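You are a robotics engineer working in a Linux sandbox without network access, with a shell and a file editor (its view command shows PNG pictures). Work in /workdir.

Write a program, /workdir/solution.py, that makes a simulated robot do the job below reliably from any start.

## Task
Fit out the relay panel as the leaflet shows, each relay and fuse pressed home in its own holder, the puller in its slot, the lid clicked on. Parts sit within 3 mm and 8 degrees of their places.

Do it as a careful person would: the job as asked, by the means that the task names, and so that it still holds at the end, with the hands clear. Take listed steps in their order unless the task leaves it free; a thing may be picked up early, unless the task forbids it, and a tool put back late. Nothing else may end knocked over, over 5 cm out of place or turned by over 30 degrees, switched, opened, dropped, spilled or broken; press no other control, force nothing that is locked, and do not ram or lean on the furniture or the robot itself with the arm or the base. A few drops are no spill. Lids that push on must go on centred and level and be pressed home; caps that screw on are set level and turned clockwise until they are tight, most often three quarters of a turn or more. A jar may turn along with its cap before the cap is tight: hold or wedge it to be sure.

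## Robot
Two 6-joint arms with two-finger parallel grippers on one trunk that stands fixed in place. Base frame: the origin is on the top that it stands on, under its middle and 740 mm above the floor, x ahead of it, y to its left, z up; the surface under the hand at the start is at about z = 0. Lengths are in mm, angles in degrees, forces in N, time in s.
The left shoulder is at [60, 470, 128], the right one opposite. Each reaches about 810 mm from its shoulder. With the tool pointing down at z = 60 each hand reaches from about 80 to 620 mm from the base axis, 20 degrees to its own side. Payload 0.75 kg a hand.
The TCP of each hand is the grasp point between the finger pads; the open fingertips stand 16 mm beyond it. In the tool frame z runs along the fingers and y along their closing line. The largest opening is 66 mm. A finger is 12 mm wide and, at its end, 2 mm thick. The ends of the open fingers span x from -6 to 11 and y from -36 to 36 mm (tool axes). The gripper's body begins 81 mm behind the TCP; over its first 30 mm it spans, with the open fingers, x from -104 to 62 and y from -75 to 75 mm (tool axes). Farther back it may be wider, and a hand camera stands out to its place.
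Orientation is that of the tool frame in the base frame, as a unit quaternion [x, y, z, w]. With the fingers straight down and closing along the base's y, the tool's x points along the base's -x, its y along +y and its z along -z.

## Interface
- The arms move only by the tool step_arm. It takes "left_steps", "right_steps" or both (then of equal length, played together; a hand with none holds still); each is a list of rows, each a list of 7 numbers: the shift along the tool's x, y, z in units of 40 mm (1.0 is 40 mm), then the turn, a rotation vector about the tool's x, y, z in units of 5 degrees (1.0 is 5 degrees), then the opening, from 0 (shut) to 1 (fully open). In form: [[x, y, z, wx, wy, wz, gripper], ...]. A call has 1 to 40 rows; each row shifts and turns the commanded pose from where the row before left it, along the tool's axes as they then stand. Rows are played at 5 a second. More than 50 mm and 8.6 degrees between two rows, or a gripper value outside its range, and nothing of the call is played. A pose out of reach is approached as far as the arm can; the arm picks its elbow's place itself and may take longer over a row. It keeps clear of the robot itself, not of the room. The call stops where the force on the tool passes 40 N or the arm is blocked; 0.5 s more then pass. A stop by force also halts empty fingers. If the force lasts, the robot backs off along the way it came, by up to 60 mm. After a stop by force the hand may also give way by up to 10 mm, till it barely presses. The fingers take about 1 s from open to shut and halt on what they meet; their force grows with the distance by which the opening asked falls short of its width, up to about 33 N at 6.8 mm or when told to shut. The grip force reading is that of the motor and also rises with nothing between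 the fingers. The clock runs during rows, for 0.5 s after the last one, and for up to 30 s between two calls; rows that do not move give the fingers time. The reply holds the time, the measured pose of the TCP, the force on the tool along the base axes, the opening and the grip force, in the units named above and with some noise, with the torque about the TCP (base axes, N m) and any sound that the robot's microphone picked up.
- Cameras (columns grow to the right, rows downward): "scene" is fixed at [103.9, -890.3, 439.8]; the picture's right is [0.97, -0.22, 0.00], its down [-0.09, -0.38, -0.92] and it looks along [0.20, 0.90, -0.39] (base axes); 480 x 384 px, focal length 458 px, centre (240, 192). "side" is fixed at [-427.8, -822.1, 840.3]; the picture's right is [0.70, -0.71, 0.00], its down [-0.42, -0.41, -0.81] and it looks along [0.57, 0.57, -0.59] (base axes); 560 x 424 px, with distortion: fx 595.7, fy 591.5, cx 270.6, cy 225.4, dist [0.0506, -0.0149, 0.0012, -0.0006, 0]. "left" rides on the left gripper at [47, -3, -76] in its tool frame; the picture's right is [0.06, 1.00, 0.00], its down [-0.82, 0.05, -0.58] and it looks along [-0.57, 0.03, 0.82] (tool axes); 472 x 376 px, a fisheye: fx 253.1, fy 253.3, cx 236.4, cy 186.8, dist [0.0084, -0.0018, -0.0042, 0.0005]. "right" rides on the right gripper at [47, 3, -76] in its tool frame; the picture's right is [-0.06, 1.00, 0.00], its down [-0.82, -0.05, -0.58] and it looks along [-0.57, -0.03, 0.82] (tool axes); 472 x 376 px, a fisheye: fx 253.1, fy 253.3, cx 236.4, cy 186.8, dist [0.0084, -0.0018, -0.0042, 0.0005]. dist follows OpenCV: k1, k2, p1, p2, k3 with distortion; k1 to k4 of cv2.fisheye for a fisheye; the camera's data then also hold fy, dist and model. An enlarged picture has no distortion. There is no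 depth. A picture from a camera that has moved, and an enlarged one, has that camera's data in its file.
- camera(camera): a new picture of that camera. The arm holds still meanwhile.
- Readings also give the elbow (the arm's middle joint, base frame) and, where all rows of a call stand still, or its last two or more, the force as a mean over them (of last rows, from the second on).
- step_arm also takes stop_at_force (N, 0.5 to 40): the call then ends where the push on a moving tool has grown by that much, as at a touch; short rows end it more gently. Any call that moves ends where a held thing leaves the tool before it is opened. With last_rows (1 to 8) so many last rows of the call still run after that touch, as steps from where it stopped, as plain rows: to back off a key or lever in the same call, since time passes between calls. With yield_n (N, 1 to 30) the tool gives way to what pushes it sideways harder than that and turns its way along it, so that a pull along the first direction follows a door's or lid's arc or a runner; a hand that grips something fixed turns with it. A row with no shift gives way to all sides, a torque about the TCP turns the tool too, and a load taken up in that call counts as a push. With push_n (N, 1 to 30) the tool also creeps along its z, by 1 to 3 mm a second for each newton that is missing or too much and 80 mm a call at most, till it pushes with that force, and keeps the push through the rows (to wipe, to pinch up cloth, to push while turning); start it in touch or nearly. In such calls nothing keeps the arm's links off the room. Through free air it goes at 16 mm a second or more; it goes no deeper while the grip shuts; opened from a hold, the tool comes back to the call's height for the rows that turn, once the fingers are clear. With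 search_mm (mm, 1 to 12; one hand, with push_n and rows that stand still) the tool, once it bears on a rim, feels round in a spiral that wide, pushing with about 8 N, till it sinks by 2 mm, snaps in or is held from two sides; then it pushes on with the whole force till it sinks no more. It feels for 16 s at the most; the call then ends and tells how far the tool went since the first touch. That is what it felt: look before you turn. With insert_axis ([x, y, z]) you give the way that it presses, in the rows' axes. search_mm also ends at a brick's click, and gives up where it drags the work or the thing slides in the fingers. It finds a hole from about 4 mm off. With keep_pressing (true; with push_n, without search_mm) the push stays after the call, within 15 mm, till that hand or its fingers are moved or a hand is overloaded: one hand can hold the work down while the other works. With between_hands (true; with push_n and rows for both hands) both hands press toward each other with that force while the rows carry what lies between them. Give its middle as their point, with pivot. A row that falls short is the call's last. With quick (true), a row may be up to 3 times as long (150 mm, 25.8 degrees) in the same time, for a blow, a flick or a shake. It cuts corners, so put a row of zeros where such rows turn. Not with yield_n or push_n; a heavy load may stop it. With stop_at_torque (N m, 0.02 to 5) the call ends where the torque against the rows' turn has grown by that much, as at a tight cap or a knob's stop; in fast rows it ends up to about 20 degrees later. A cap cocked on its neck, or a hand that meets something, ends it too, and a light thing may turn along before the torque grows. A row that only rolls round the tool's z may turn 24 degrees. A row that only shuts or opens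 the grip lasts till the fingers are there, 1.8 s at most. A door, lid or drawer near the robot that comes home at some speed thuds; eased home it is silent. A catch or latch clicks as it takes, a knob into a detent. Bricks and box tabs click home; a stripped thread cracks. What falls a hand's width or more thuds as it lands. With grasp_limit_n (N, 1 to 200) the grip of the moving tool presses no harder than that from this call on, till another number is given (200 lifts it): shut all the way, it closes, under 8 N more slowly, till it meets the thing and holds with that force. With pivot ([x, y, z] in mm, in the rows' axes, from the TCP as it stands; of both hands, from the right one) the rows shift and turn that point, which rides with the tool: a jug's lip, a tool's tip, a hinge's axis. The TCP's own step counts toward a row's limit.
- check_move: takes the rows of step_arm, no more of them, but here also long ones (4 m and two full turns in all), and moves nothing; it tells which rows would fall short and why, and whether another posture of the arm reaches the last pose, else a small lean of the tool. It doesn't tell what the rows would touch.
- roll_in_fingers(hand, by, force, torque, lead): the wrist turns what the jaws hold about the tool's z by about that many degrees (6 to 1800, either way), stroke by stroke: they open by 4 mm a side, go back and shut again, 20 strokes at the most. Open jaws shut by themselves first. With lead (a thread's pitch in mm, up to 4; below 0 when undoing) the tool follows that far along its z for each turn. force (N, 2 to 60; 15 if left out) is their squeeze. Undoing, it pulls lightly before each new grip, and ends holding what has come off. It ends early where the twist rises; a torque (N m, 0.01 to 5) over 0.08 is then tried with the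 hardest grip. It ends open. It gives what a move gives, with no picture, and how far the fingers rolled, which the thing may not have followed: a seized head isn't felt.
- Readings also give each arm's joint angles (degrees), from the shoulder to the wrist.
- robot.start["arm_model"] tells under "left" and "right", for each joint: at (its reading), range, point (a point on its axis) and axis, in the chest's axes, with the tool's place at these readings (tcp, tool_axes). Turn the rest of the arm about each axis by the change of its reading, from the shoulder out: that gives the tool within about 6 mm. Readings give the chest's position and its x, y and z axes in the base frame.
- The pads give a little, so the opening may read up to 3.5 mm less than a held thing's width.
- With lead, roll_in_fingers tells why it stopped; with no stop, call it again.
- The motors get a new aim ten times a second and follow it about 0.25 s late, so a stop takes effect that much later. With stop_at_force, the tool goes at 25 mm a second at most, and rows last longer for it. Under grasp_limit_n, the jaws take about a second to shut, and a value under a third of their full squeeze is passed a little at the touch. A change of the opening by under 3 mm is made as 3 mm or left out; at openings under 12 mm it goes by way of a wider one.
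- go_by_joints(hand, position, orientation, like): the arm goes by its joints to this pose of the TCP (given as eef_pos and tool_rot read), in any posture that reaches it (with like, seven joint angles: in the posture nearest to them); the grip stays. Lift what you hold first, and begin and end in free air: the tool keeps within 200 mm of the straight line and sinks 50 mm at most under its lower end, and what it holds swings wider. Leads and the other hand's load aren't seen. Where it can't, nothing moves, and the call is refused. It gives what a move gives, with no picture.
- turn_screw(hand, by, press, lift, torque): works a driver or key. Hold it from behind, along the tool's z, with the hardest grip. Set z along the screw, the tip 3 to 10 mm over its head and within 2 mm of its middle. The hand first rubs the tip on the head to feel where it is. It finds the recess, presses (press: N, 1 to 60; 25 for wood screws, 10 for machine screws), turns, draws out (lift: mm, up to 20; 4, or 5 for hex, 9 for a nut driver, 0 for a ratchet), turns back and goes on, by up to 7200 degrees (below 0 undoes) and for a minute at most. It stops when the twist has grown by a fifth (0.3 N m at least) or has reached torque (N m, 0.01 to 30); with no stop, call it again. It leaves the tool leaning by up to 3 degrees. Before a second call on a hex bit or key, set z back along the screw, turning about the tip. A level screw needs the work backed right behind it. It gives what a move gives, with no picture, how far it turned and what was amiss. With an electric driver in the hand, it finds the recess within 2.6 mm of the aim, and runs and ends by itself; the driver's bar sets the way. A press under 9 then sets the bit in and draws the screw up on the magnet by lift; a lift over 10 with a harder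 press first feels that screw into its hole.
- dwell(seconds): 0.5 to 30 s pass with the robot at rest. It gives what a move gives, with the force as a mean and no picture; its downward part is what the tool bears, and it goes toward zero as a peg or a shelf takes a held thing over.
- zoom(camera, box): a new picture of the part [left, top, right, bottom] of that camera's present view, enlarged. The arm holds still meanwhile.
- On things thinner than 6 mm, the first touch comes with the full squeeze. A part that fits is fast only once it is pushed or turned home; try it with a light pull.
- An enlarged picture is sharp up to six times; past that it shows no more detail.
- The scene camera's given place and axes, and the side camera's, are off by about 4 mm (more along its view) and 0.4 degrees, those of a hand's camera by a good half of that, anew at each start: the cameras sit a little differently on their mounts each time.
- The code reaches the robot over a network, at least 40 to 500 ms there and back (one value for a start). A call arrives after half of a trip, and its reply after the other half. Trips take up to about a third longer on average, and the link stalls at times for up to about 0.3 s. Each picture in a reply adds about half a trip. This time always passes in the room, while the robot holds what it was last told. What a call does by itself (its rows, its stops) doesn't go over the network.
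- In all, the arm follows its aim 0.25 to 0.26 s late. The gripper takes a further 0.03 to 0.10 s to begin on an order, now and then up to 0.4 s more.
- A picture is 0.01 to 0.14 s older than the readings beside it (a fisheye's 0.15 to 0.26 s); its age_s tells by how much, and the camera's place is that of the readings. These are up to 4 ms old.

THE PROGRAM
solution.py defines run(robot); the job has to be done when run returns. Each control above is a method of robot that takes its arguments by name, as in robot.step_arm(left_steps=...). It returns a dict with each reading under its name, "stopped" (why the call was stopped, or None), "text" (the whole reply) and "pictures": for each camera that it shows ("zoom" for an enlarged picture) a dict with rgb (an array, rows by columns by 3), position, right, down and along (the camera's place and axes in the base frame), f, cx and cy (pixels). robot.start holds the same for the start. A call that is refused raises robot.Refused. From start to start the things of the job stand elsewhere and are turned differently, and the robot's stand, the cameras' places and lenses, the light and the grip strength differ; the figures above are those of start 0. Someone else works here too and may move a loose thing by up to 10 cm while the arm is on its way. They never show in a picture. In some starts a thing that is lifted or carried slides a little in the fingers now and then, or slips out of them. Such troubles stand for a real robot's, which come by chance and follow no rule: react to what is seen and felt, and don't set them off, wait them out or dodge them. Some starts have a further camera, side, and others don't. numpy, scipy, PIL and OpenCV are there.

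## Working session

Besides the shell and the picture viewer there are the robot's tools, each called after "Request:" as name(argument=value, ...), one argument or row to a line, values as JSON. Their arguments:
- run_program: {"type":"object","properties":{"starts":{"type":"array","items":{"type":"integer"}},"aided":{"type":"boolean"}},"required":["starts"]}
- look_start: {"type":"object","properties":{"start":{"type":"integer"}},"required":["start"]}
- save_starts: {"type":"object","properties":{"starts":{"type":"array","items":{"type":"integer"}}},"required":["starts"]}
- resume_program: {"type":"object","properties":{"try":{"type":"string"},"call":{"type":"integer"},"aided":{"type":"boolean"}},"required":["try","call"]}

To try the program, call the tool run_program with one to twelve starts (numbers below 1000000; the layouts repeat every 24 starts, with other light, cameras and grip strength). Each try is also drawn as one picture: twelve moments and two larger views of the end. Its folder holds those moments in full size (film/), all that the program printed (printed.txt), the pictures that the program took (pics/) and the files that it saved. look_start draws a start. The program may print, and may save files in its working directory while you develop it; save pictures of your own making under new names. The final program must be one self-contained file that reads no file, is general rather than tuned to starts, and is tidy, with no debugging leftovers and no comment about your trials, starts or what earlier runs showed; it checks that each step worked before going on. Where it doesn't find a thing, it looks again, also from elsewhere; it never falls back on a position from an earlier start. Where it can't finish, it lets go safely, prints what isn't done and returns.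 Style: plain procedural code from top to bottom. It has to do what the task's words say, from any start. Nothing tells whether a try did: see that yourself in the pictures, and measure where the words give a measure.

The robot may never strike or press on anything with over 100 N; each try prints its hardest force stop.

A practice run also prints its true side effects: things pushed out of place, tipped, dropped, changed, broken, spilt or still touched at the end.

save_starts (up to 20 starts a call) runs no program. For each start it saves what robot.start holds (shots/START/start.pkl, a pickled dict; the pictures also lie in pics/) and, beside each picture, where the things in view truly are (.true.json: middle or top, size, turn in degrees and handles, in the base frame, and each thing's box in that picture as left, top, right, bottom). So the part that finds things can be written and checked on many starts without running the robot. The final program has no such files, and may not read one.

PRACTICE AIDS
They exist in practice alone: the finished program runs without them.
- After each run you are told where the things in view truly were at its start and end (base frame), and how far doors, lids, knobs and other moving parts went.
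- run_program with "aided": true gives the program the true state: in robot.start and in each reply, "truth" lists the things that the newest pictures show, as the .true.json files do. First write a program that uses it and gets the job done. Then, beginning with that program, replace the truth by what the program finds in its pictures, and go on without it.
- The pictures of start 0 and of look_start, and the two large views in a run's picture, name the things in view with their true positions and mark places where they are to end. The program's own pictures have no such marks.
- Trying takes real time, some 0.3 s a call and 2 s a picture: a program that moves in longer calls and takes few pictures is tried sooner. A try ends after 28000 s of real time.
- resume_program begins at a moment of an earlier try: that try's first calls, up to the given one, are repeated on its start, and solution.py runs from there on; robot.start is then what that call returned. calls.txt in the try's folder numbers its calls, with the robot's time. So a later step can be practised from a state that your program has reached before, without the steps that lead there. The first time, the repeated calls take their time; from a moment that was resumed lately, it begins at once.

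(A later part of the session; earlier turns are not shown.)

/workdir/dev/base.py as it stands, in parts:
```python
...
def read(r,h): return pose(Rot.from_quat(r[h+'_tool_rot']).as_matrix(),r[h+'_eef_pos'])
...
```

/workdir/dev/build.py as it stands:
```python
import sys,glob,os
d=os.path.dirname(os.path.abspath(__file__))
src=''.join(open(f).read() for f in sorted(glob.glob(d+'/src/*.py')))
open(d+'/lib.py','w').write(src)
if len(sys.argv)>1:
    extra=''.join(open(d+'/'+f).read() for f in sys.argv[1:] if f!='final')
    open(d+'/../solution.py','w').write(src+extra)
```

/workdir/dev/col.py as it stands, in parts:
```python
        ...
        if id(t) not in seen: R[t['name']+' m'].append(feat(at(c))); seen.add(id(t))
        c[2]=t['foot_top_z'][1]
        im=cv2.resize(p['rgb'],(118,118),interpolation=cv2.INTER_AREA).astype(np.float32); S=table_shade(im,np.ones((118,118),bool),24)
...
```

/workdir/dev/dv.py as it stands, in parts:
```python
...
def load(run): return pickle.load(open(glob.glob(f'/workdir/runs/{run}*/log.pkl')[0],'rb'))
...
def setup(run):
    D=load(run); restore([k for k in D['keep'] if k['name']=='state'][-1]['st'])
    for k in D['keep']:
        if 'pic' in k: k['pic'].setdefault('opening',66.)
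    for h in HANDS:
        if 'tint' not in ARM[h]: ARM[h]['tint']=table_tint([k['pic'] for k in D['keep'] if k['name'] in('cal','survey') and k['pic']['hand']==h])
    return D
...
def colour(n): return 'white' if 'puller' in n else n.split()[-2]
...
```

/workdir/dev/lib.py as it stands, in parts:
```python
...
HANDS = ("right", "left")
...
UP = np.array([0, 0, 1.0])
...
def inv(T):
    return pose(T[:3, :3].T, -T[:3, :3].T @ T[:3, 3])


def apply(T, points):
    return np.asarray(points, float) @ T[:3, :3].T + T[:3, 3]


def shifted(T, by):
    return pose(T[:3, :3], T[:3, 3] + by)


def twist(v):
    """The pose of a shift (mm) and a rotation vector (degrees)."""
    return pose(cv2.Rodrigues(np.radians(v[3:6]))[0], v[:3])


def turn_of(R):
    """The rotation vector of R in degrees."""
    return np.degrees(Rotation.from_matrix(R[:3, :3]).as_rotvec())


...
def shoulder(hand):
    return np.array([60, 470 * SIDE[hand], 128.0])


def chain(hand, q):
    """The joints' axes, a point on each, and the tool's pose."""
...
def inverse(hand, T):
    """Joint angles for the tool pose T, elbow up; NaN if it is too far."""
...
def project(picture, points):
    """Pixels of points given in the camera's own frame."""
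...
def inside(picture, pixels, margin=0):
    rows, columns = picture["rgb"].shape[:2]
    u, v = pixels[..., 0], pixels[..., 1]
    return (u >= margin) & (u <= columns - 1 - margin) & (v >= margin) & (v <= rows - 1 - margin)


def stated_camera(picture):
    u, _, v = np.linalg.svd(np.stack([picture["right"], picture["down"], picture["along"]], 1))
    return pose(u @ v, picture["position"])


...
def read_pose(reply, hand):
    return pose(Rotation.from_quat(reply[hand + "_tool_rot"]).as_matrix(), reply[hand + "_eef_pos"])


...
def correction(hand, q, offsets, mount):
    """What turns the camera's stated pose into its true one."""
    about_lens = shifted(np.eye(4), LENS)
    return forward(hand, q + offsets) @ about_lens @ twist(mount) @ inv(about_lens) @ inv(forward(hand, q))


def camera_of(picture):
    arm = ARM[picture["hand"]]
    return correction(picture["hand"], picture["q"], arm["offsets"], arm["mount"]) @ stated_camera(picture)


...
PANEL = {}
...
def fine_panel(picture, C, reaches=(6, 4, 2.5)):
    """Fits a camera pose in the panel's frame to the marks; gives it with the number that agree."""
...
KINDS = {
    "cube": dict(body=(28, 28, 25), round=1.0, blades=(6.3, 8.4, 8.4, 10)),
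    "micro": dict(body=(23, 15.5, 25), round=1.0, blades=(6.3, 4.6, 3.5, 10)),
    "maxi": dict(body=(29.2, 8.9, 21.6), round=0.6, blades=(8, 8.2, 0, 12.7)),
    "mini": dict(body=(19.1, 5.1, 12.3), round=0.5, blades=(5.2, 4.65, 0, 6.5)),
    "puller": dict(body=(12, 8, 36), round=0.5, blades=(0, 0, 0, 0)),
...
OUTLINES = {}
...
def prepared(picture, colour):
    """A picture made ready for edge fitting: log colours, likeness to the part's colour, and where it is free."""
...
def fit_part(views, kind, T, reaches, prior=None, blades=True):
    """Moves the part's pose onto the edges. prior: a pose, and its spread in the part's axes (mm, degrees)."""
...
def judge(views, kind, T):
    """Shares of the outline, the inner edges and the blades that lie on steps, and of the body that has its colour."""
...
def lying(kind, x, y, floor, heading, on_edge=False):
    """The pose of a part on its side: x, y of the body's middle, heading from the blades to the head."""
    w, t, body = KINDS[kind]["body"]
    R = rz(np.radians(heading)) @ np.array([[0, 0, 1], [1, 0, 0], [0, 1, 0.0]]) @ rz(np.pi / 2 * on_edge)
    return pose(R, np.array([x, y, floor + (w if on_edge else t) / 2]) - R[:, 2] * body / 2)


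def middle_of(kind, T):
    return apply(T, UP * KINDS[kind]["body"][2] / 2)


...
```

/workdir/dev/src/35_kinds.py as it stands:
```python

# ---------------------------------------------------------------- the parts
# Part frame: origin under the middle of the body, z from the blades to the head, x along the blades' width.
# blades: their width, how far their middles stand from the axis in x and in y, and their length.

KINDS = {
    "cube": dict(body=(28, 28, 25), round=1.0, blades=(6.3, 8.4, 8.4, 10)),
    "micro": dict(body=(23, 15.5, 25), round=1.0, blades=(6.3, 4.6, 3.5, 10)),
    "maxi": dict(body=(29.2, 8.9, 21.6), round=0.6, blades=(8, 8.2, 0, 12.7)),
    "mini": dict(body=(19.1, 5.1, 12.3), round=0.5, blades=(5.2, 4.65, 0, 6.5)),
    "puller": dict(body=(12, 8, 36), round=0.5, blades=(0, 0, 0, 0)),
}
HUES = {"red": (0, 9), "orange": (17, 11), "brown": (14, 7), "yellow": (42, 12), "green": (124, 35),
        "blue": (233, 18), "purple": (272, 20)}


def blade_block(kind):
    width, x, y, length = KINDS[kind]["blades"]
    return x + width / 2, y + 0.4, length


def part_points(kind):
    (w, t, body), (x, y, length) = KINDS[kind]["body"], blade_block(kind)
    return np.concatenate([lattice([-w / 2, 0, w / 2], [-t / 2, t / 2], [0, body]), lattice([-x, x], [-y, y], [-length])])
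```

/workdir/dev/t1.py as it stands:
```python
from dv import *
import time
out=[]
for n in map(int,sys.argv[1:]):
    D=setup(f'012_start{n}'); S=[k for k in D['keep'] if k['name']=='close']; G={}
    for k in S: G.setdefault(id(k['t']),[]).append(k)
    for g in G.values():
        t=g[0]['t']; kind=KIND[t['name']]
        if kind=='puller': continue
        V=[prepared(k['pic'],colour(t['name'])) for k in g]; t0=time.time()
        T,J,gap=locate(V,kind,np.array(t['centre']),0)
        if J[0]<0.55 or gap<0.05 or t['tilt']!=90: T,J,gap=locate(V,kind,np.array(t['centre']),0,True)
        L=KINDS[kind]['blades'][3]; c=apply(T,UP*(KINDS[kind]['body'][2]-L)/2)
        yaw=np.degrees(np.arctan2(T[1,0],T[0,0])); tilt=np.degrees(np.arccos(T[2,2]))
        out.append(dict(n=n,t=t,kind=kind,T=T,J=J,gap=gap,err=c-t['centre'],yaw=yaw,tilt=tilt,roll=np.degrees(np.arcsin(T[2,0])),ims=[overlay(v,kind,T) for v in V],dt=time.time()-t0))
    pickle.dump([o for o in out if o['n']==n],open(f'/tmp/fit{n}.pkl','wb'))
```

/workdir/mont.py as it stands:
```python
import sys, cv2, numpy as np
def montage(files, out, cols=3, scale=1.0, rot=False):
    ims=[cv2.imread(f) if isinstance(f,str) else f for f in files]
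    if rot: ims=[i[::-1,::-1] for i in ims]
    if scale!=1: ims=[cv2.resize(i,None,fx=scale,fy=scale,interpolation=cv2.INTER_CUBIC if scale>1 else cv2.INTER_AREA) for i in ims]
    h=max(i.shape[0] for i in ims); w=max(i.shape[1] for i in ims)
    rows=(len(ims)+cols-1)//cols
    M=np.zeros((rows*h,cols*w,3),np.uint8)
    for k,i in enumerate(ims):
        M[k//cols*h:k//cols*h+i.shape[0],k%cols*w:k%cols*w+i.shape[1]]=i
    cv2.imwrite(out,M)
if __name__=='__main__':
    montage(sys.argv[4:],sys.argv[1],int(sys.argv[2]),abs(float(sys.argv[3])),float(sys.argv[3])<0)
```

View /workdir/pics/m.png

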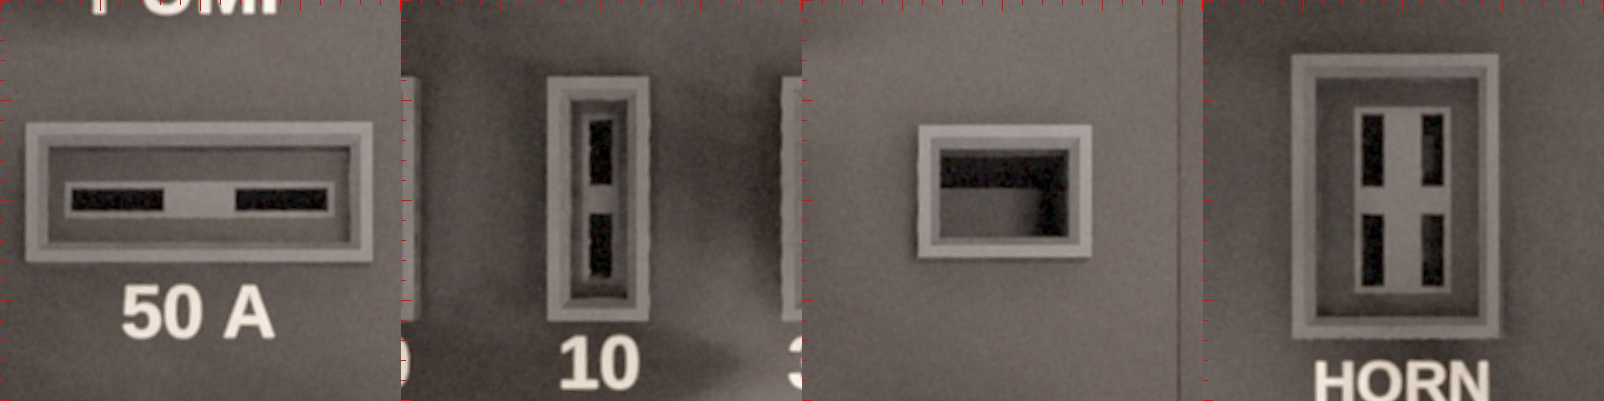

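```bash
cd /workdir/dev; (python3 t1.py 0 2 3 4 & python3 t1.py 5 6 7 8; wait); cat > t2.py <<'E'
from dv import *
data={k:[] for k in KINDS}
for n in range(10):
    D=setup(f'012_start{n}'); S=[k for k in D['keep'] if k['name']=='close']
    for o in pickle.load(open(f'/tmp/fit{n}.pkl','rb')):
        t=o['t']
        if t['tilt']!=90 or t['foot_top_z'][0]!=0 or colour(t['name'])=='white' or len(data[o['kind']])>=44: continue
        T=o['T']; c=middle_of(o['kind'],T); hd=np.degrees(np.arctan2(T[1,2],T[0,2]))
        edge=abs(T[2,0])>.7 if o['kind']!='cube' else None
        for k in S:
            if k['t']['centre']==t['centre']:
                v=prepared(k['pic'],colour(t['name'])); v['image']=v['image'].astype(np.float32); v['picture']=dict(v['picture'],rgb=v['picture']['rgb'])
                data[o['kind']].append([v,c,hd,edge])
def score(kind,rows):
    lib.OUTLINES.clear(); tot=0
    for r in rows:
        v,c,hd,edge=r; best=-1
        for e in ((False,True) if kind=='cube' else (False,)):
            T=lying(kind,c[0],c[1],c[2]-KINDS[kind]['body'][1]/2,hd,e)
            T=fit_part([v],kind,T,(2,1),(T,[3,.3,3,.3,3,.3] if not e else [.3,3,3,3,.3,.3]))
            best=max(best,judge([v],kind,T)@[1,.25,.7,0])
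        tot+=best
    return tot/len(rows)
for kind in sys.argv[1:]:
    K=KINDS[kind]; v=np.array([*K['body'],K['round'],*K['blades']],float)
    def put(v): K.update(body=tuple(v[:3]),round=v[3],blades=tuple(v[4:]))
    if kind=='micro': v[5:7]=5,3
    if kind=='cube':
        R=[]
        for x in (5.5,6.5,7.5,8.5):
            for y in (6.5,7.5,8.5):
                v[5:7]=x,y; put(v); R.append((score(kind,data[kind]),x,y))
        v[5:7]=max(R)[1:]
    put(v); b=score(kind,data[kind])
    for st in (.4,.4,.2,.1):
        for i in range(8):
            if i==6 and v[6]==0: continue
            for s in (st,-st):
                w=v.copy(); w[i]+=s
                if w[i]<0: continue
                put(w); x=score(kind,data[kind])
                if x>b: b,v=x,w; break
    print(kind,v,b)
E
(python3 t2.py cube & python3 t2.py micro maxi mini; wait)
```

```text
cube [27.9 28.  24.8  1.2  6.9  7.2  7.1 10.3] 1.0500009170955833
micro [23.  15.  25.   1.4  6.3  5.   2.6 10.3] 1.1521476130930153
maxi [29.1  8.6 21.5  0.6  8.2  8.2  0.  12.9] 1.0978073191950182
mini [19.    4.7  12.3   0.3   5.4   4.65  0.    6.7 ] 1.067594614283683
```

```bash
cd /workdir/dev; python3 - <<'E'
s=open('src/35_kinds.py').read()
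s=s.replace('round=1.0, blades=(6.3, 8.4, 8.4, 10)','round=1.2, blades=(6.6, 7.2, 7.1, 10.2)').replace('round=1.0, blades=(6.3, 4.6, 3.5, 10)','round=1.4, blades=(6.3, 5, 2.8, 10.2)').replace('(8, 8.2, 0, 12.7)','(8.2, 8.2, 0, 12.8)').replace('(5.2, 4.65, 0, 6.5)','(5.3, 4.65, 0, 6.6)').replace('body=(19.1, 5.1, 12.3), round=0.5','body=(19.1, 5.0, 12.3), round=0.5')
open('src/35_kinds.py','w').write(s)
E
python3 build.py; cat > t3a.py <<'E'
from dv import *
ALL={}
for n in range(10):
    D=setup(f'012_start{n}'); S=[k for k in D['keep'] if k['name']=='close']; obs=[]; sg=[]
    steps=[(l['n'],l) for l in D['log'] if l['name']=='step_arm']
    def way(k):
        h=k['pic']['hand']; prev=[l for m,l in steps if m<k['n'] and h+'_steps' in l['kw']]
        return np.sign(k['pic']['q']-inverse(h,read_pose(prev[-2]['r'],h))) if len(prev)>1 else np.zeros(6)
    for o in pickle.load(open(f'/tmp/fit{n}.pkl','rb')):
        t=o['t']; kind=o['kind']
        if t['tilt']!=90 or colour(t['name'])=='white' or o['J'][0]<.45: continue
        for k in S:
            if k['t']['centre']==t['centre']:
                v=prepared(k['pic'],colour(t['name'])); T=o['T']; c=middle_of(kind,T)
                T=lying(kind,c[0],c[1],c[2]-KINDS[kind]['body'][1]/2,np.degrees(np.arctan2(T[1,2],T[0,2])),abs(T[2,0])>.7)
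                T=fit_part([v],kind,T,(2,1,1),(T,[3,3,3,.3,.3,.3]),blades=False)
                c=apply(T,UP*(KINDS[kind]['body'][2]-KINDS[kind]['blades'][3])/2)
                tc=np.array(t['centre']); tc[2]=t['foot_top_z'][0]+KINDS[kind]['body'][1]/2
                obs.append((k['pic']['hand'],k['pic']['q'],stated_camera(k['pic']),apply(inv(v['camera']),c),tc,way(k)))
    for k in D['keep']:
        if k['name'] in('cal','survey'):
            p=k['pic']; C=k.get('C')
            if C is None:
                C,a=fine_panel(p,inv(PANEL['pose'])@camera_of(p))
                if a<15: continue
            X=np.array([m['place'] for m in PANEL['marks']]); X=X[inside(p,project(p,apply(inv(C),X)),5)]
            f=lambda v:project(p,apply(inv(twist(v)@C),X)).ravel()
            J=np.array([(f(e*1e-3)-f(e*0))/1e-3 for e in np.eye(6)]).T
            sg.append((p['hand'],p['q'],stated_camera(p),C,np.linalg.inv(J.T@J)*0.25**2,way(k)))
    ALL[n]=(sg,obs,PANEL['pose'].copy())
pickle.dump(ALL,open('/tmp/cal.pkl','wb'))
E
python3 t3a.py; cat > t3.py <<'E'
from dv import *
ALL=pickle.load(open('/tmp/cal.pkl','rb'))
def load_(hand,q):
    axes, roots, T = chain(hand, q); load = np.zeros(6)
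    for mass, place, c in ((1.0, roots[3] + 100 * T[:3, 2], 6), (0.8, roots[3], 3), (0.5, roots[2], 2)):
        load[:c] += mass * 9.81e-3 * (np.cross(axes, place - roots) @ -UP)[:c]
    return load
BL=dict(o=(6,3.),c=(6,np.array([2.5]*3+[.35]*3)),g=(6,np.array([.01,.2,.2,.5,.5,.01])),b=(6,.3),l=(6,1.),B=(6,np.array([2,2,2,.3,.3,.01])),s=(12,.5),L=(2,2.))
def run(n,use,parts=True):
    sg,obs,P=ALL[n]; G={id(x[1]):load_(x[0],x[1]) for x in sg+obs}
    sig=np.concatenate([np.ones(BL[u][0])*BL[u][1] for u in use]); N=len(sig)
    def corr(w,h,q,way):
        d={};i=0
        for u in use: d[u]=w[i:i+BL[u][0]]; i+=BL[u][0]
        dq=d['o']+d.get('g',0)*G[id(q)]+d.get('b',0)*way+d.get('l',0)*q
        if 's' in d: dq=dq+d['s'][:6]*np.sin(2*q)+d['s'][6:]*np.cos(2*q)
        E=correction(h,q,np.radians(dq),d['c'])
        if 'L' in d:
            r=chain(h,q)[1]; E=shifted(E,(r[2]-r[1])*d['L'][0]/306+(r[3]-r[2])*d['L'][1]/300)
        if 'B' in d: S=shifted(np.eye(4),shoulder(h)); E=S@twist(d['B'])@inv(S)@E
        return E
    def res(v,full=False):
        Pn=twist([*v[:3],0,0,v[3]]); W=dict(zip(HANDS,v[4:].reshape(2,-1))); a=[];b=[]
        for h,q,st,C,cov,way in sg:
            E=inv(Pn)@corr(W[h],h,q,way)@st@inv(C); e=np.r_[E[:3,3],np.degrees(cv2.Rodrigues(E[:3,:3])[0][:,0])]
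            a.append(e if full else np.linalg.solve(np.linalg.cholesky(cov+np.diag([.15]*3+[.05]*3)**2),e))
        for h,q,st,x,tc,way in (obs if parts or full else []):
            y=apply(inv(corr(W[h],h,q,way)@st),tc); u=x/np.linalg.norm(x); e=y-x; d=e@u; e=e-u*d
            b.append([e[0]/.35,e[1]/.35,d/3])
        if full: return np.array(a),np.array(b)*[.35,.35,3]
        return np.r_[np.ravel(a),np.ravel(b),v[4:]/np.tile(sig,2)]
    f=least_squares(res,np.r_[P[:3,3],turn_of(P)[2],np.zeros(2*N)],max_nfev=6,loss='soft_l1',f_scale=2)
    a,b=res(f.x,True); return f,a,b
if __name__=='__main__':
  for use in sys.argv[1:]:
    R=[run(n,use) for n in (0,1,4,8)]
    print(use,'cost',[round(f.cost) for f,a,b in R],'panel',np.concatenate([a for f,a,b in R]).std(0),'parts',np.concatenate([b for f,a,b in R]).std(0),'z',[round(f.x[2],1) for f,a,b in R],flush=True)
    if len(use)==3: print('    ',[f.x[4:].reshape(2,-1)[:,12:].round(2).tolist() for f,a,b in R[:2]])
E
(python3 t3.py oc ocg ocb ocl > /tmp/a & python3 t3.py ocB ocs ocL >/tmp/b; wait); cat /tmp/a /tmp/b
```

```text
oc cost [4944, 2578, 4706, 6445] panel [4.02 4.27 5.46 1.21 1.62 0.87] parts [5.63 4.19 3.9 ] z [np.float64(34.8), np.float64(35.1), np.float64(35.1), np.float64(34.4)]
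ocg cost [9174, 6080, 6516, 9088] panel [5.77 6.74 8.75 1.87 1.89 1.17] parts [6.93 4.91 5.43] z [np.float64(34.9), np.float64(34.8), np.float64(35.2), np.float64(34.3)]
     [[[0.0, 0.0, 0.0, 0.0, 0.0, 0.0], [0.0, 0.0, 0.0, 0.0, 0.0, 0.0]], [[0.0, 0.0, 0.0, 0.0, 0.0, 0.0], [0.0, 0.0, 0.0, 0.0, 0.0, 0.0]]]
ocb cost [4809, 3766, 4937, 6418] panel [4.36 4.6  5.19 1.26 1.69 0.93] parts [5.62 4.35 3.95] z [np.float64(34.8), np.float64(34.9), np.float64(35.1), np.float64(34.4)]
     [[[0.09, 0.17, -0.07, -0.06, 0.05, -0.05], [0.22, 0.0, -0.14, 0.09, 0.07, -0.05]], [[0.01, 0.1, 0.12, -0.14, -0.19, -0.01], [0.01, 0.21, -0.09, -0.15, 0.07, 0.14]]]
ocl cost [5424, 4173, 5690, 6551] panel [4.23 4.59 5.51 1.19 1.67 0.98] parts [6.81 5.48 4.01] z [np.float64(34.8), np.float64(34.9), np.float64(35.1), np.float64(34.4)]
     [[[-0.02, -0.05, -0.17, 0.01, -0.21, -0.05], [0.29, -0.13, -0.63, 0.04, -0.29, -0.1]], [[-0.04, 0.2, -0.0, -0.15, -0.38, -0.07], [0.02, 0.1, -0.26, -0.15, -0.25, 0.12]]]
ocB cost [5076, 3978, 5165, 6301] panel [4.42 4.65 5.4  1.13 1.69 0.96] parts [5.81 4.4  3.97] z [np.float64(34.8), np.float64(34.9), np.float64(35.1), np.float64(34.4)]
     [[[-0.01, 0.04, 0.02, 0.26, -0.04, -0.01], [-0.01, -0.05, 0.03, -0.45, -0.1, -0.07]], [[0.05, 0.07, -0.06, -0.47, 0.12, -0.02], [0.04, -0.04, -0.03, 0.21, -0.01, -0.01]]]
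ocs cost [4752, 3919, 4950, 6292] panel [4.27 4.37 5.22 1.15 1.65 0.93] parts [5.74 4.29 3.9 ] z [np.float64(34.8), np.float64(34.9), np.float64(35.1), np.float64(34.4)]
     [[[-0.01, -0.08, -0.12, 0.02, -0.11, 0.05, 0.01, -0.17, 0.26, 0.08, 0.15, -0.07], [0.16, -0.22, -0.06, 0.05, -0.17, -0.02, -0.19, -0.25, 0.32, 0.16, 0.13, -0.01]], [[-0.06, 0.26, -0.05, -0.19, -0.12, 0.05, -0.01, 0.2, 0.11, -0.16, 0.24, -0.01], [-0.01, 0.1, 0.15, -0.12, -0.15, -0.06, -0.03, 0.16, 0.07, -0.28, 0.17, 0.05]]]
ocL cost [4940, 2802, 4699, 6442] panel [4.01 4.26 5.61 1.22 1.63 0.89] parts [5.62 4.19 3.98] z [np.float64(34.8), np.float64(35.1), np.float64(35.1), np.float64(34.4)]
     [[[0.04, 0.03], [0.06, 0.04]], [[0.04, 0.31], [-0.14, 0.15]]]
```

```bash
cd /workdir/dev; python3 - <<'E'
s=open('t3.py').read()
s=s.replace("    f=least_squares(res,np.r_[P[:3,3],turn_of(P)[2],np.zeros(2*N)],max_nfev=6,loss='soft_l1',f_scale=2)\n","""    x=np.r_[P[:3,3],turn_of(P)[2],np.zeros(2*N)]
    for it in range(5):
        r=res(x)
        if it in(0,1,3): J=np.array([(res(x+e*1e-3)-r)/1e-3 for e in np.eye(len(x))]).T
        w=1/np.sqrt(1+(r/2.5)**2) if it>1 else np.ones(len(r)); x=x-np.linalg.solve(J.T*w@J,J.T@(w*r))
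    class f: pass
    f.x=x; f.cost=(np.sqrt(1+(res(x)/2.5)**2)-1).sum()*6.25
""").replace("[round(f.x[2],1) for","[round(float(f.x[2]),1) for")
open('t3.py','w').write(s)
E
(python3 t3.py oc ocg ocb ocl > /tmp/a & python3 t3.py ocB ocs ocL >/tmp/b; wait); cat /tmp/a /tmp/b
```

```text
oc cost [918, 424, 619, 435] panel [0.41 0.7  0.79 0.21 0.34 0.14] parts [1.48 1.48 1.52] z [34.0, 33.3, 34.9, 33.9]
ocg cost [770, 403, 548, 412] panel [0.45 0.65 0.54 0.22 0.35 0.13] parts [1.49 1.41 1.58] z [34.5, 33.0, 34.4, 33.5]
     [[[0.0, 0.11, -0.21, 0.35, 0.32, 0.0], [0.0, 0.06, -0.0, 0.62, 0.08, 0.0]], [[0.0, 0.02, 0.06, 0.29, 0.12, 0.0], [0.0, 0.02, 0.11, 0.26, -0.05, 0.0]]]
ocb cost [671, 372, 576, 415] panel [0.42 0.57 0.66 0.21 0.37 0.14] parts [1.47 1.39 1.49] z [34.5, 33.4, 35.1, 33.7]
     [[[-0.04, 0.11, -0.01, -0.21, 0.06, 0.01], [-0.04, 0.04, -0.06, -0.12, -0.03, 0.03]], [[-0.02, 0.04, 0.01, -0.09, -0.04, -0.03], [-0.03, -0.07, -0.08, -0.07, -0.06, 0.04]]]
ocl cost [605, 375, 512, 345] panel [0.42 0.61 0.51 0.23 0.35 0.13] parts [1.42 1.09 1.6 ] z [34.0, 33.3, 35.1, 33.0]
     [[[0.78, 0.9, -0.03, -0.48, -0.35, 0.03], [0.45, 0.25, -0.22, -0.74, -0.39, 0.02]], [[-0.01, 0.13, 0.09, -0.18, -0.12, -0.01], [0.27, -0.06, -0.21, -0.34, -0.31, 0.03]]]
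ocB cost [104, 113, 99, 102] panel [0.21 0.45 0.34 0.15 0.2  0.09] parts [0.31 0.31 1.3 ] z [34.2, 33.5, 34.0, 34.3]
     [[[-8.38, -0.74, -0.3, 0.01, 0.43, 0.0], [-6.77, 1.38, -0.53, -0.28, 0.14, 0.0]], [[-2.84, 0.47, -1.24, 0.13, -0.06, 0.0], [-4.75, -1.92, -0.76, 0.07, 0.17, -0.0]]]
ocs cost [563, 341, 487, 314] panel [0.36 0.53 0.45 0.22 0.34 0.13] parts [1.39 1.09 1.56] z [34.3, 33.7, 35.1, 32.8]
     [[[0.49, 0.61, 0.05, -0.24, 0.28, -0.09, -0.27, 0.34, 0.17, 0.34, 0.0, 0.05], [-0.05, 0.37, 0.12, -0.4, 0.23, -0.04, -0.16, 0.37, 0.28, 0.01, 0.11, -0.08]], [[-0.12, 0.13, -0.08, 0.06, 0.11, 0.01, -0.01, 0.06, 0.08, 0.13, -0.05, 0.06], [-0.16, -0.06, 0.24, -0.18, 0.29, -0.07, -0.05, 0.23, 0.15, 0.12, 0.01, -0.17]]]
ocL cost [805, 397, 574, 391] panel [0.45 0.61 0.61 0.2  0.33 0.14] parts [1.48 1.46 1.59] z [33.7, 33.3, 34.9, 33.6]
     [[[-2.4, -2.79], [-1.45, -1.16]], [[-0.28, 0.0], [-1.44, 0.54]]]
```

```bash
cd /workdir/dev && wc -l src/*.py *.py && cat src/10_geom.py src/20_arm.py
```

```text
   146 src/10_geom.py
   166 src/20_arm.py
   162 src/30_panel.py
    25 src/35_kinds.py
   171 src/40_room.py
    73 src/50_survey.py
   194 src/55_fit.py
    78 ba.py
    48 ba2.py
    71 base.py
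     7 build.py
    26 cam.py
    30 col.py
    29 devlog.py
    33 dv.py
    27 e1.py
    40 e2.py
    29 e3.py
    41 e4.py
    37 e5.py
    41 e6.py
    30 fake.py
    37 kin.py
   937 lib.py
    57 reg0.py
    24 stiff.py
    16 t1.py
     4 t1s.py
    43 t2.py
    44 t3.py
    31 t3a.py
  2697 total
import cv2
import numpy as np
from scipy import ndimage
from scipy.optimize import least_squares
from scipy.spatial.transform import Rotation

# ---------------------------------------------------------------- geometry

HANDS = ("right", "left")
SIDE = {"left": 1.0, "right": -1.0}
UPPER_ARM, UPPER_BEND, FOREARM, WRIST_TO_TCP = 305.94, np.radians(11.31), 300.0, 199.75
JOINT_LOW = np.radians([-100, -98, 32, -168, 16, -168])
JOINT_HIGH = np.radians([74.5, 65, 171, 168, 120, 168])
TIP = np.array([0, 0, 16.0])
LENS = np.array([47.0, 0, -76])
DOWN = np.diag([-1.0, 1, -1])
UP = np.array([0, 0, 1.0])


def rx(a):
    c, s = np.cos(a), np.sin(a)
    return np.array([[1, 0, 0], [0, c, -s], [0, s, c]])


def ry(a):
    c, s = np.cos(a), np.sin(a)
    return np.array([[c, 0, s], [0, 1, 0], [-s, 0, c]])


def rz(a):
    c, s = np.cos(a), np.sin(a)
    return np.array([[c, -s, 0], [s, c, 0], [0, 0, 1]])


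def pose(R, p):
    T = np.eye(4)
    T[:3, :3], T[:3, 3] = R, p
    return T


def inv(T):
    return pose(T[:3, :3].T, -T[:3, :3].T @ T[:3, 3])


def apply(T, points):
    return np.asarray(points, float) @ T[:3, :3].T + T[:3, 3]


def shifted(T, by):
    return pose(T[:3, :3], T[:3, 3] + by)


def twist(v):
    """The pose of a shift (mm) and a rotation vector (degrees)."""
    return pose(cv2.Rodrigues(np.radians(v[3:6]))[0], v[:3])


def turn_of(R):
    """The rotation vector of R in degrees."""
    return np.degrees(Rotation.from_matrix(R[:3, :3]).as_rotvec())


def between(A, B, share):
    turn = twist(np.r_[0, 0, 0, turn_of(A[:3, :3].T @ B[:3, :3]) * share])
    return shifted(A @ turn, (B[:3, 3] - A[:3, 3]) * share)


def tool_turn(yaw, tilt, lean=0.0):
    """Tool axes: yaw is the heading of its -x, tilt lifts the camera side, lean lifts one finger."""
    return rz(np.radians(yaw)) @ ry(np.radians(tilt)) @ rx(np.radians(lean)) @ DOWN


def shoulder(hand):
    return np.array([60, 470 * SIDE[hand], 128.0])


def chain(hand, q):
    """The joints' axes, a point on each, and the tool's pose."""
    m = -SIDE[hand]
    waist = rz(m * q[0])
    fore = waist @ ry(q[1] + q[2])
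    root = shoulder(hand)
    elbow = root + (waist @ ry(q[1] + UPPER_BEND))[:, 2] * UPPER_ARM
    wrist = elbow + fore[:, 2] * FOREARM
    rolled = fore @ rz(m * q[3])
    R = rolled @ ry(q[4]) @ rz(m * q[5])
    axes = np.array([m * UP, waist[:, 1], waist[:, 1], m * fore[:, 2], rolled[:, 1], m * R[:, 2]])
    return axes, np.array([root, root, elbow, wrist, wrist, wrist]), pose(R, wrist + R[:, 2] * WRIST_TO_TCP)


def forward(hand, q):
    return chain(hand, q)[2]


def inverse(hand, T):
    """Joint angles for the tool pose T, elbow up; NaN if it is too far."""
    m = -SIDE[hand]
    w = T[:3, 3] - T[:3, 2] * WRIST_TO_TCP - shoulder(hand)
    c = (w @ w - UPPER_ARM ** 2 - FOREARM ** 2) / (2 * UPPER_ARM * FOREARM)
    if abs(c) > 1:
        return np.full(6, np.nan)
    waist, bend = np.arctan2(w[1], w[0]), np.arccos(c)
    upper = np.arctan2(np.hypot(w[0], w[1]), w[2]) - np.arctan2(FOREARM * np.sin(bend), UPPER_ARM + FOREARM * c)
    M = (rz(waist) @ ry(upper + bend)).T @ T[:3, :3]
    return np.array([m * waist, upper - UPPER_BEND, bend + UPPER_BEND, m * np.arctan2(M[1, 2], M[0, 2]),
                     np.arccos(np.clip(M[2, 2], -1, 1)), m * np.arctan2(M[2, 1], -M[2, 0])])


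def lever(hand, q, point):
    """How a point of the tool moves with each joint (3 x 6, mm per radian)."""
    axes, roots, _ = chain(hand, q)
    return np.cross(axes, point - roots).T


def project(picture, points):
    """Pixels of points given in the camera's own frame."""
    X = np.asarray(points, float)
    k = picture.get("dist")
    if picture.get("model") == "fisheye":
        r = np.hypot(X[..., 0], X[..., 1]) + 1e-9
        t = np.arctan2(r, X[..., 2])
        t2 = t * t
        s = t * (1 + t2 * (k[0] + t2 * (k[1] + t2 * (k[2] + t2 * k[3])))) / r
        x, y = X[..., 0] * s, X[..., 1] * s
    else:
        z = np.maximum(X[..., 2], 1e-3)
        x, y = X[..., 0] / z, X[..., 1] / z
    return np.stack([picture["cx"] - 0.5 + picture["f"] * x,
                     picture["cy"] - 0.5 + picture.get("fy", picture["f"]) * y], -1)


def sample(image, pixels):
    uv = pixels.astype(np.float32)
    return cv2.remap(image, uv[..., 0], uv[..., 1], cv2.INTER_LINEAR, borderMode=cv2.BORDER_REPLICATE)


def inside(picture, pixels, margin=0):
    rows, columns = picture["rgb"].shape[:2]
    u, v = pixels[..., 0], pixels[..., 1]
    return (u >= margin) & (u <= columns - 1 - margin) & (v >= margin) & (v <= rows - 1 - margin)


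def stated_camera(picture):
    u, _, v = np.linalg.svd(np.stack([picture["right"], picture["down"], picture["along"]], 1))
    return pose(u @ v, picture["position"])


# ---------------------------------------------------------------- arms
# Poses are true ones. Each arm's readings are off by joint offsets that are learned from the
# panel, and each joint trails its command by a sag and a friction band that are fed forward.

STIFFNESS = np.array([110, 250, 150, 45, 75, 15.0])
ARM = {}
LINK = {}


def read_pose(reply, hand):
    return pose(Rotation.from_quat(reply[hand + "_tool_rot"]).as_matrix(), reply[hand + "_eef_pos"])


def note(reply):
    for hand in HANDS:
        arm = ARM[hand]
        arm["q"] = inverse(hand, read_pose(reply, hand))
        arm["width"] = reply[hand + "_grip_width"]
        arm["force"] = np.array(reply.get(hand + "_mean force", reply[hand + "_contact_force"]))
    LINK["heard"] += reply["text"].lower().count("click")
    return reply


def wake_arms(robot):
    LINK.update(robot=robot, heard=0)
    for hand in HANDS:
        T = read_pose(robot.start, hand)
        ARM[hand] = dict(command=T, aim=inverse(hand, T), way=np.zeros(6), bias=np.zeros(6), grip=1.0,
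                         offsets=np.zeros(6), mount=np.zeros(6), lens=robot.start["pictures"][hand],
                         camera=inv(T) @ stated_camera(robot.start["pictures"][hand]))
    note(robot.start)


def joints_for(hand, T):
    return inverse(hand, T) - ARM[hand]["offsets"]


def tool_at(hand, q=None):
    return forward(hand, (ARM[hand]["q"] if q is None else q) + ARM[hand]["offsets"])


def within_limits(q, spare=0.0):
    return bool(np.all(q > JOINT_LOW + np.radians(spare)) and np.all(q < JOINT_HIGH - np.radians(spare)))


def lag(hand, q, way):
    """How far the command has to lead the joints when they last moved the given way."""
    axes, roots, T = chain(hand, q)
    load = np.zeros(6)
    for mass, place, carried_by in ((1.0, roots[3] + 100 * T[:3, 2], 6), (0.8, roots[3], 3), (0.5, roots[2], 2)):
        load[:carried_by] += mass * 9.81e-3 * (np.cross(axes, place - roots) @ -UP)[:carried_by]
    sag = -load * [0, 0.06, 0.08, 0.45, 0.4, 0]
    band = np.array([0.26, 0.065 * abs(load[1]), 0.45, 0.15, 0.18, 0.3])
    return np.radians(sag + band * way) + ARM[hand]["bias"]


def row_between(A, B, grip):
    step = inv(A) @ B
    return [float(v) for v in (*step[:3, 3] / 40, *turn_of(step) / 5, grip)]


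def resync(hand):
    """Makes the arm's command known again by giving it an absolute one at the place where it stands."""
    arm = ARM[hand]
    q = np.clip(arm["q"] + lag(hand, arm["q"], 0.0), JOINT_LOW, JOINT_HIGH)
    T = forward(hand, q)
    note(LINK["robot"].go_by_joints(hand=hand, position=T[:3, 3].tolist(),
                                    orientation=Rotation.from_matrix(T[:3, :3]).as_quat().tolist(),
                                    like=np.degrees(np.insert(q, 2, 0)).tolist()))
    arm.update(command=T, aim=arm["q"], way=np.zeros(6))


def play(hand, commands, rest=0, **options):
    """Sends commanded poses as rows; tells whether all were played."""
    arm = ARM[hand]
    commands = list(commands) + [commands[-1] if len(commands) else arm["command"]] * rest
    for first in range(0, len(commands), 40):
        part = [arm["command"]] + commands[first:first + 40]
        rows = [row_between(A, B, arm["grip"]) for A, B in zip(part, part[1:])]
        reply = note(LINK["robot"].step_arm(**{hand + "_steps": rows}, **options))
        arm["command"] = part[-1]
        if reply["stopped"] or "out of reach" in reply["text"]:
            arm.update(command=read_pose(reply, hand), aim=arm["q"], way=np.zeros(6))
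            return False
    return True


def follow(hand, path, rest=1, free=True, push=None, **options):
    """Runs along joint angles, one row each. In free air the lag that is left over is learned."""
    arm = ARM[hand]
    commands = []
    last = arm["q"] if free else arm["aim"]
    for k, q in enumerate(path):
        moved = np.abs(q - last) > np.radians(0.03)
        arm["way"] = np.where(moved, np.sign(q - last), arm["way"])
        last = np.where(moved, q, last)
        extra = 0.0 if push is None else push * (k + 1) / len(path)
        commands.append(forward(hand, q + lag(hand, q, arm["way"]) + extra))
    arm["aim"] = path[-1]
    smooth, previous = [], arm["command"]
    for T in commands:
        step = inv(previous) @ T
        count = int(max(np.linalg.norm(step[:3, 3]) / 49, np.linalg.norm(turn_of(step)) / 8.5)) + 1
        smooth += [between(previous, T, (i + 1) / count) for i in range(count)]
        previous = T
    done = play(hand, smooth, rest, **options)
    if done and free:
        arm["bias"] = np.clip(arm["bias"] + 0.8 * (path[-1] - arm["q"]), -0.02, 0.02)
    return done


def joint_path(hand, start, goal, step=36.0, turn=6.8):
    """Rows along a straight line in joint space, slowing toward the end."""
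    shares = np.linspace(0, 1, 13)
    poses = [forward(hand, start + (goal - start) * s) for s in shares]
    rows = np.cumsum([0] + [max(np.linalg.norm(B[:3, 3] - A[:3, 3]) / step, np.linalg.norm(turn_of(inv(A) @ B)) / turn,
                                1e-6) for A, B in zip(poses, poses[1:])])
    marks = np.linspace(0, rows[-1], int(rows[-1] + 0.4) + 2)[1:]
    if rows[-1] > 1.5:
        marks = np.insert(marks, -1, marks[-1] - 0.25)
    return [start + (goal - start) * s for s in np.interp(marks, rows, shares)]


def line_path(hand, start, goal, step=15.0):
    count = int(max(np.linalg.norm(goal[:3, 3] - start[:3, 3]) / step, np.linalg.norm(turn_of(inv(start) @ goal)) / 5)) + 1
    return [joints_for(hand, between(start, goal, (i + 1) / count)) for i in range(count)]


def go_line(hand, T, step=15.0, **options):
    return follow(hand, line_path(hand, tool_at(hand), T, step), **options)


def set_grip(hand, opening, rest=1, **options):
    """Opens the fingers to so many mm."""
    ARM[hand]["grip"] = float(np.clip(opening / 66.0, 0, 1))
    play(hand, [], rest, **options)
    return ARM[hand]["width"]


def correction(hand, q, offsets, mount):
    """What turns the camera's stated pose into its true one."""
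    about_lens = shifted(np.eye(4), LENS)
    return forward(hand, q + offsets) @ about_lens @ twist(mount) @ inv(about_lens) @ inv(forward(hand, q))


def camera_of(picture):
    arm = ARM[picture["hand"]]
    return correction(picture["hand"], picture["q"], arm["offsets"], arm["mount"]) @ stated_camera(picture)


def photo(hand, target=None, span=None):
    """A picture of the hand's camera: all of it, or enlarged to so many mm around a point."""
    robot, arm = LINK["robot"], ARM[hand]
    if target is None:
        picture = robot.camera(camera=hand)["pictures"][hand]
    else:
        C = correction(hand, arm["q"], arm["offsets"], arm["mount"]) @ forward(hand, arm["q"]) @ arm["camera"]
        point = apply(inv(C), target)
        rows, columns = arm["lens"]["rgb"].shape[:2]
        half = int(np.clip(arm["lens"]["f"] * span / np.linalg.norm(point) / 2, 36, 150))
        u, v = np.clip(project(arm["lens"], point), half, [columns - half, rows - half]).astype(int).tolist()
        picture = robot.zoom(camera=hand, box=[u - half, v - half, u + half, v + half])["pictures"]["zoom"]
    arm["q"] = inverse(hand, stated_camera(picture) @ inv(arm["camera"]))
    return dict(picture, hand=hand, q=arm["q"], opening=arm["width"])
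```

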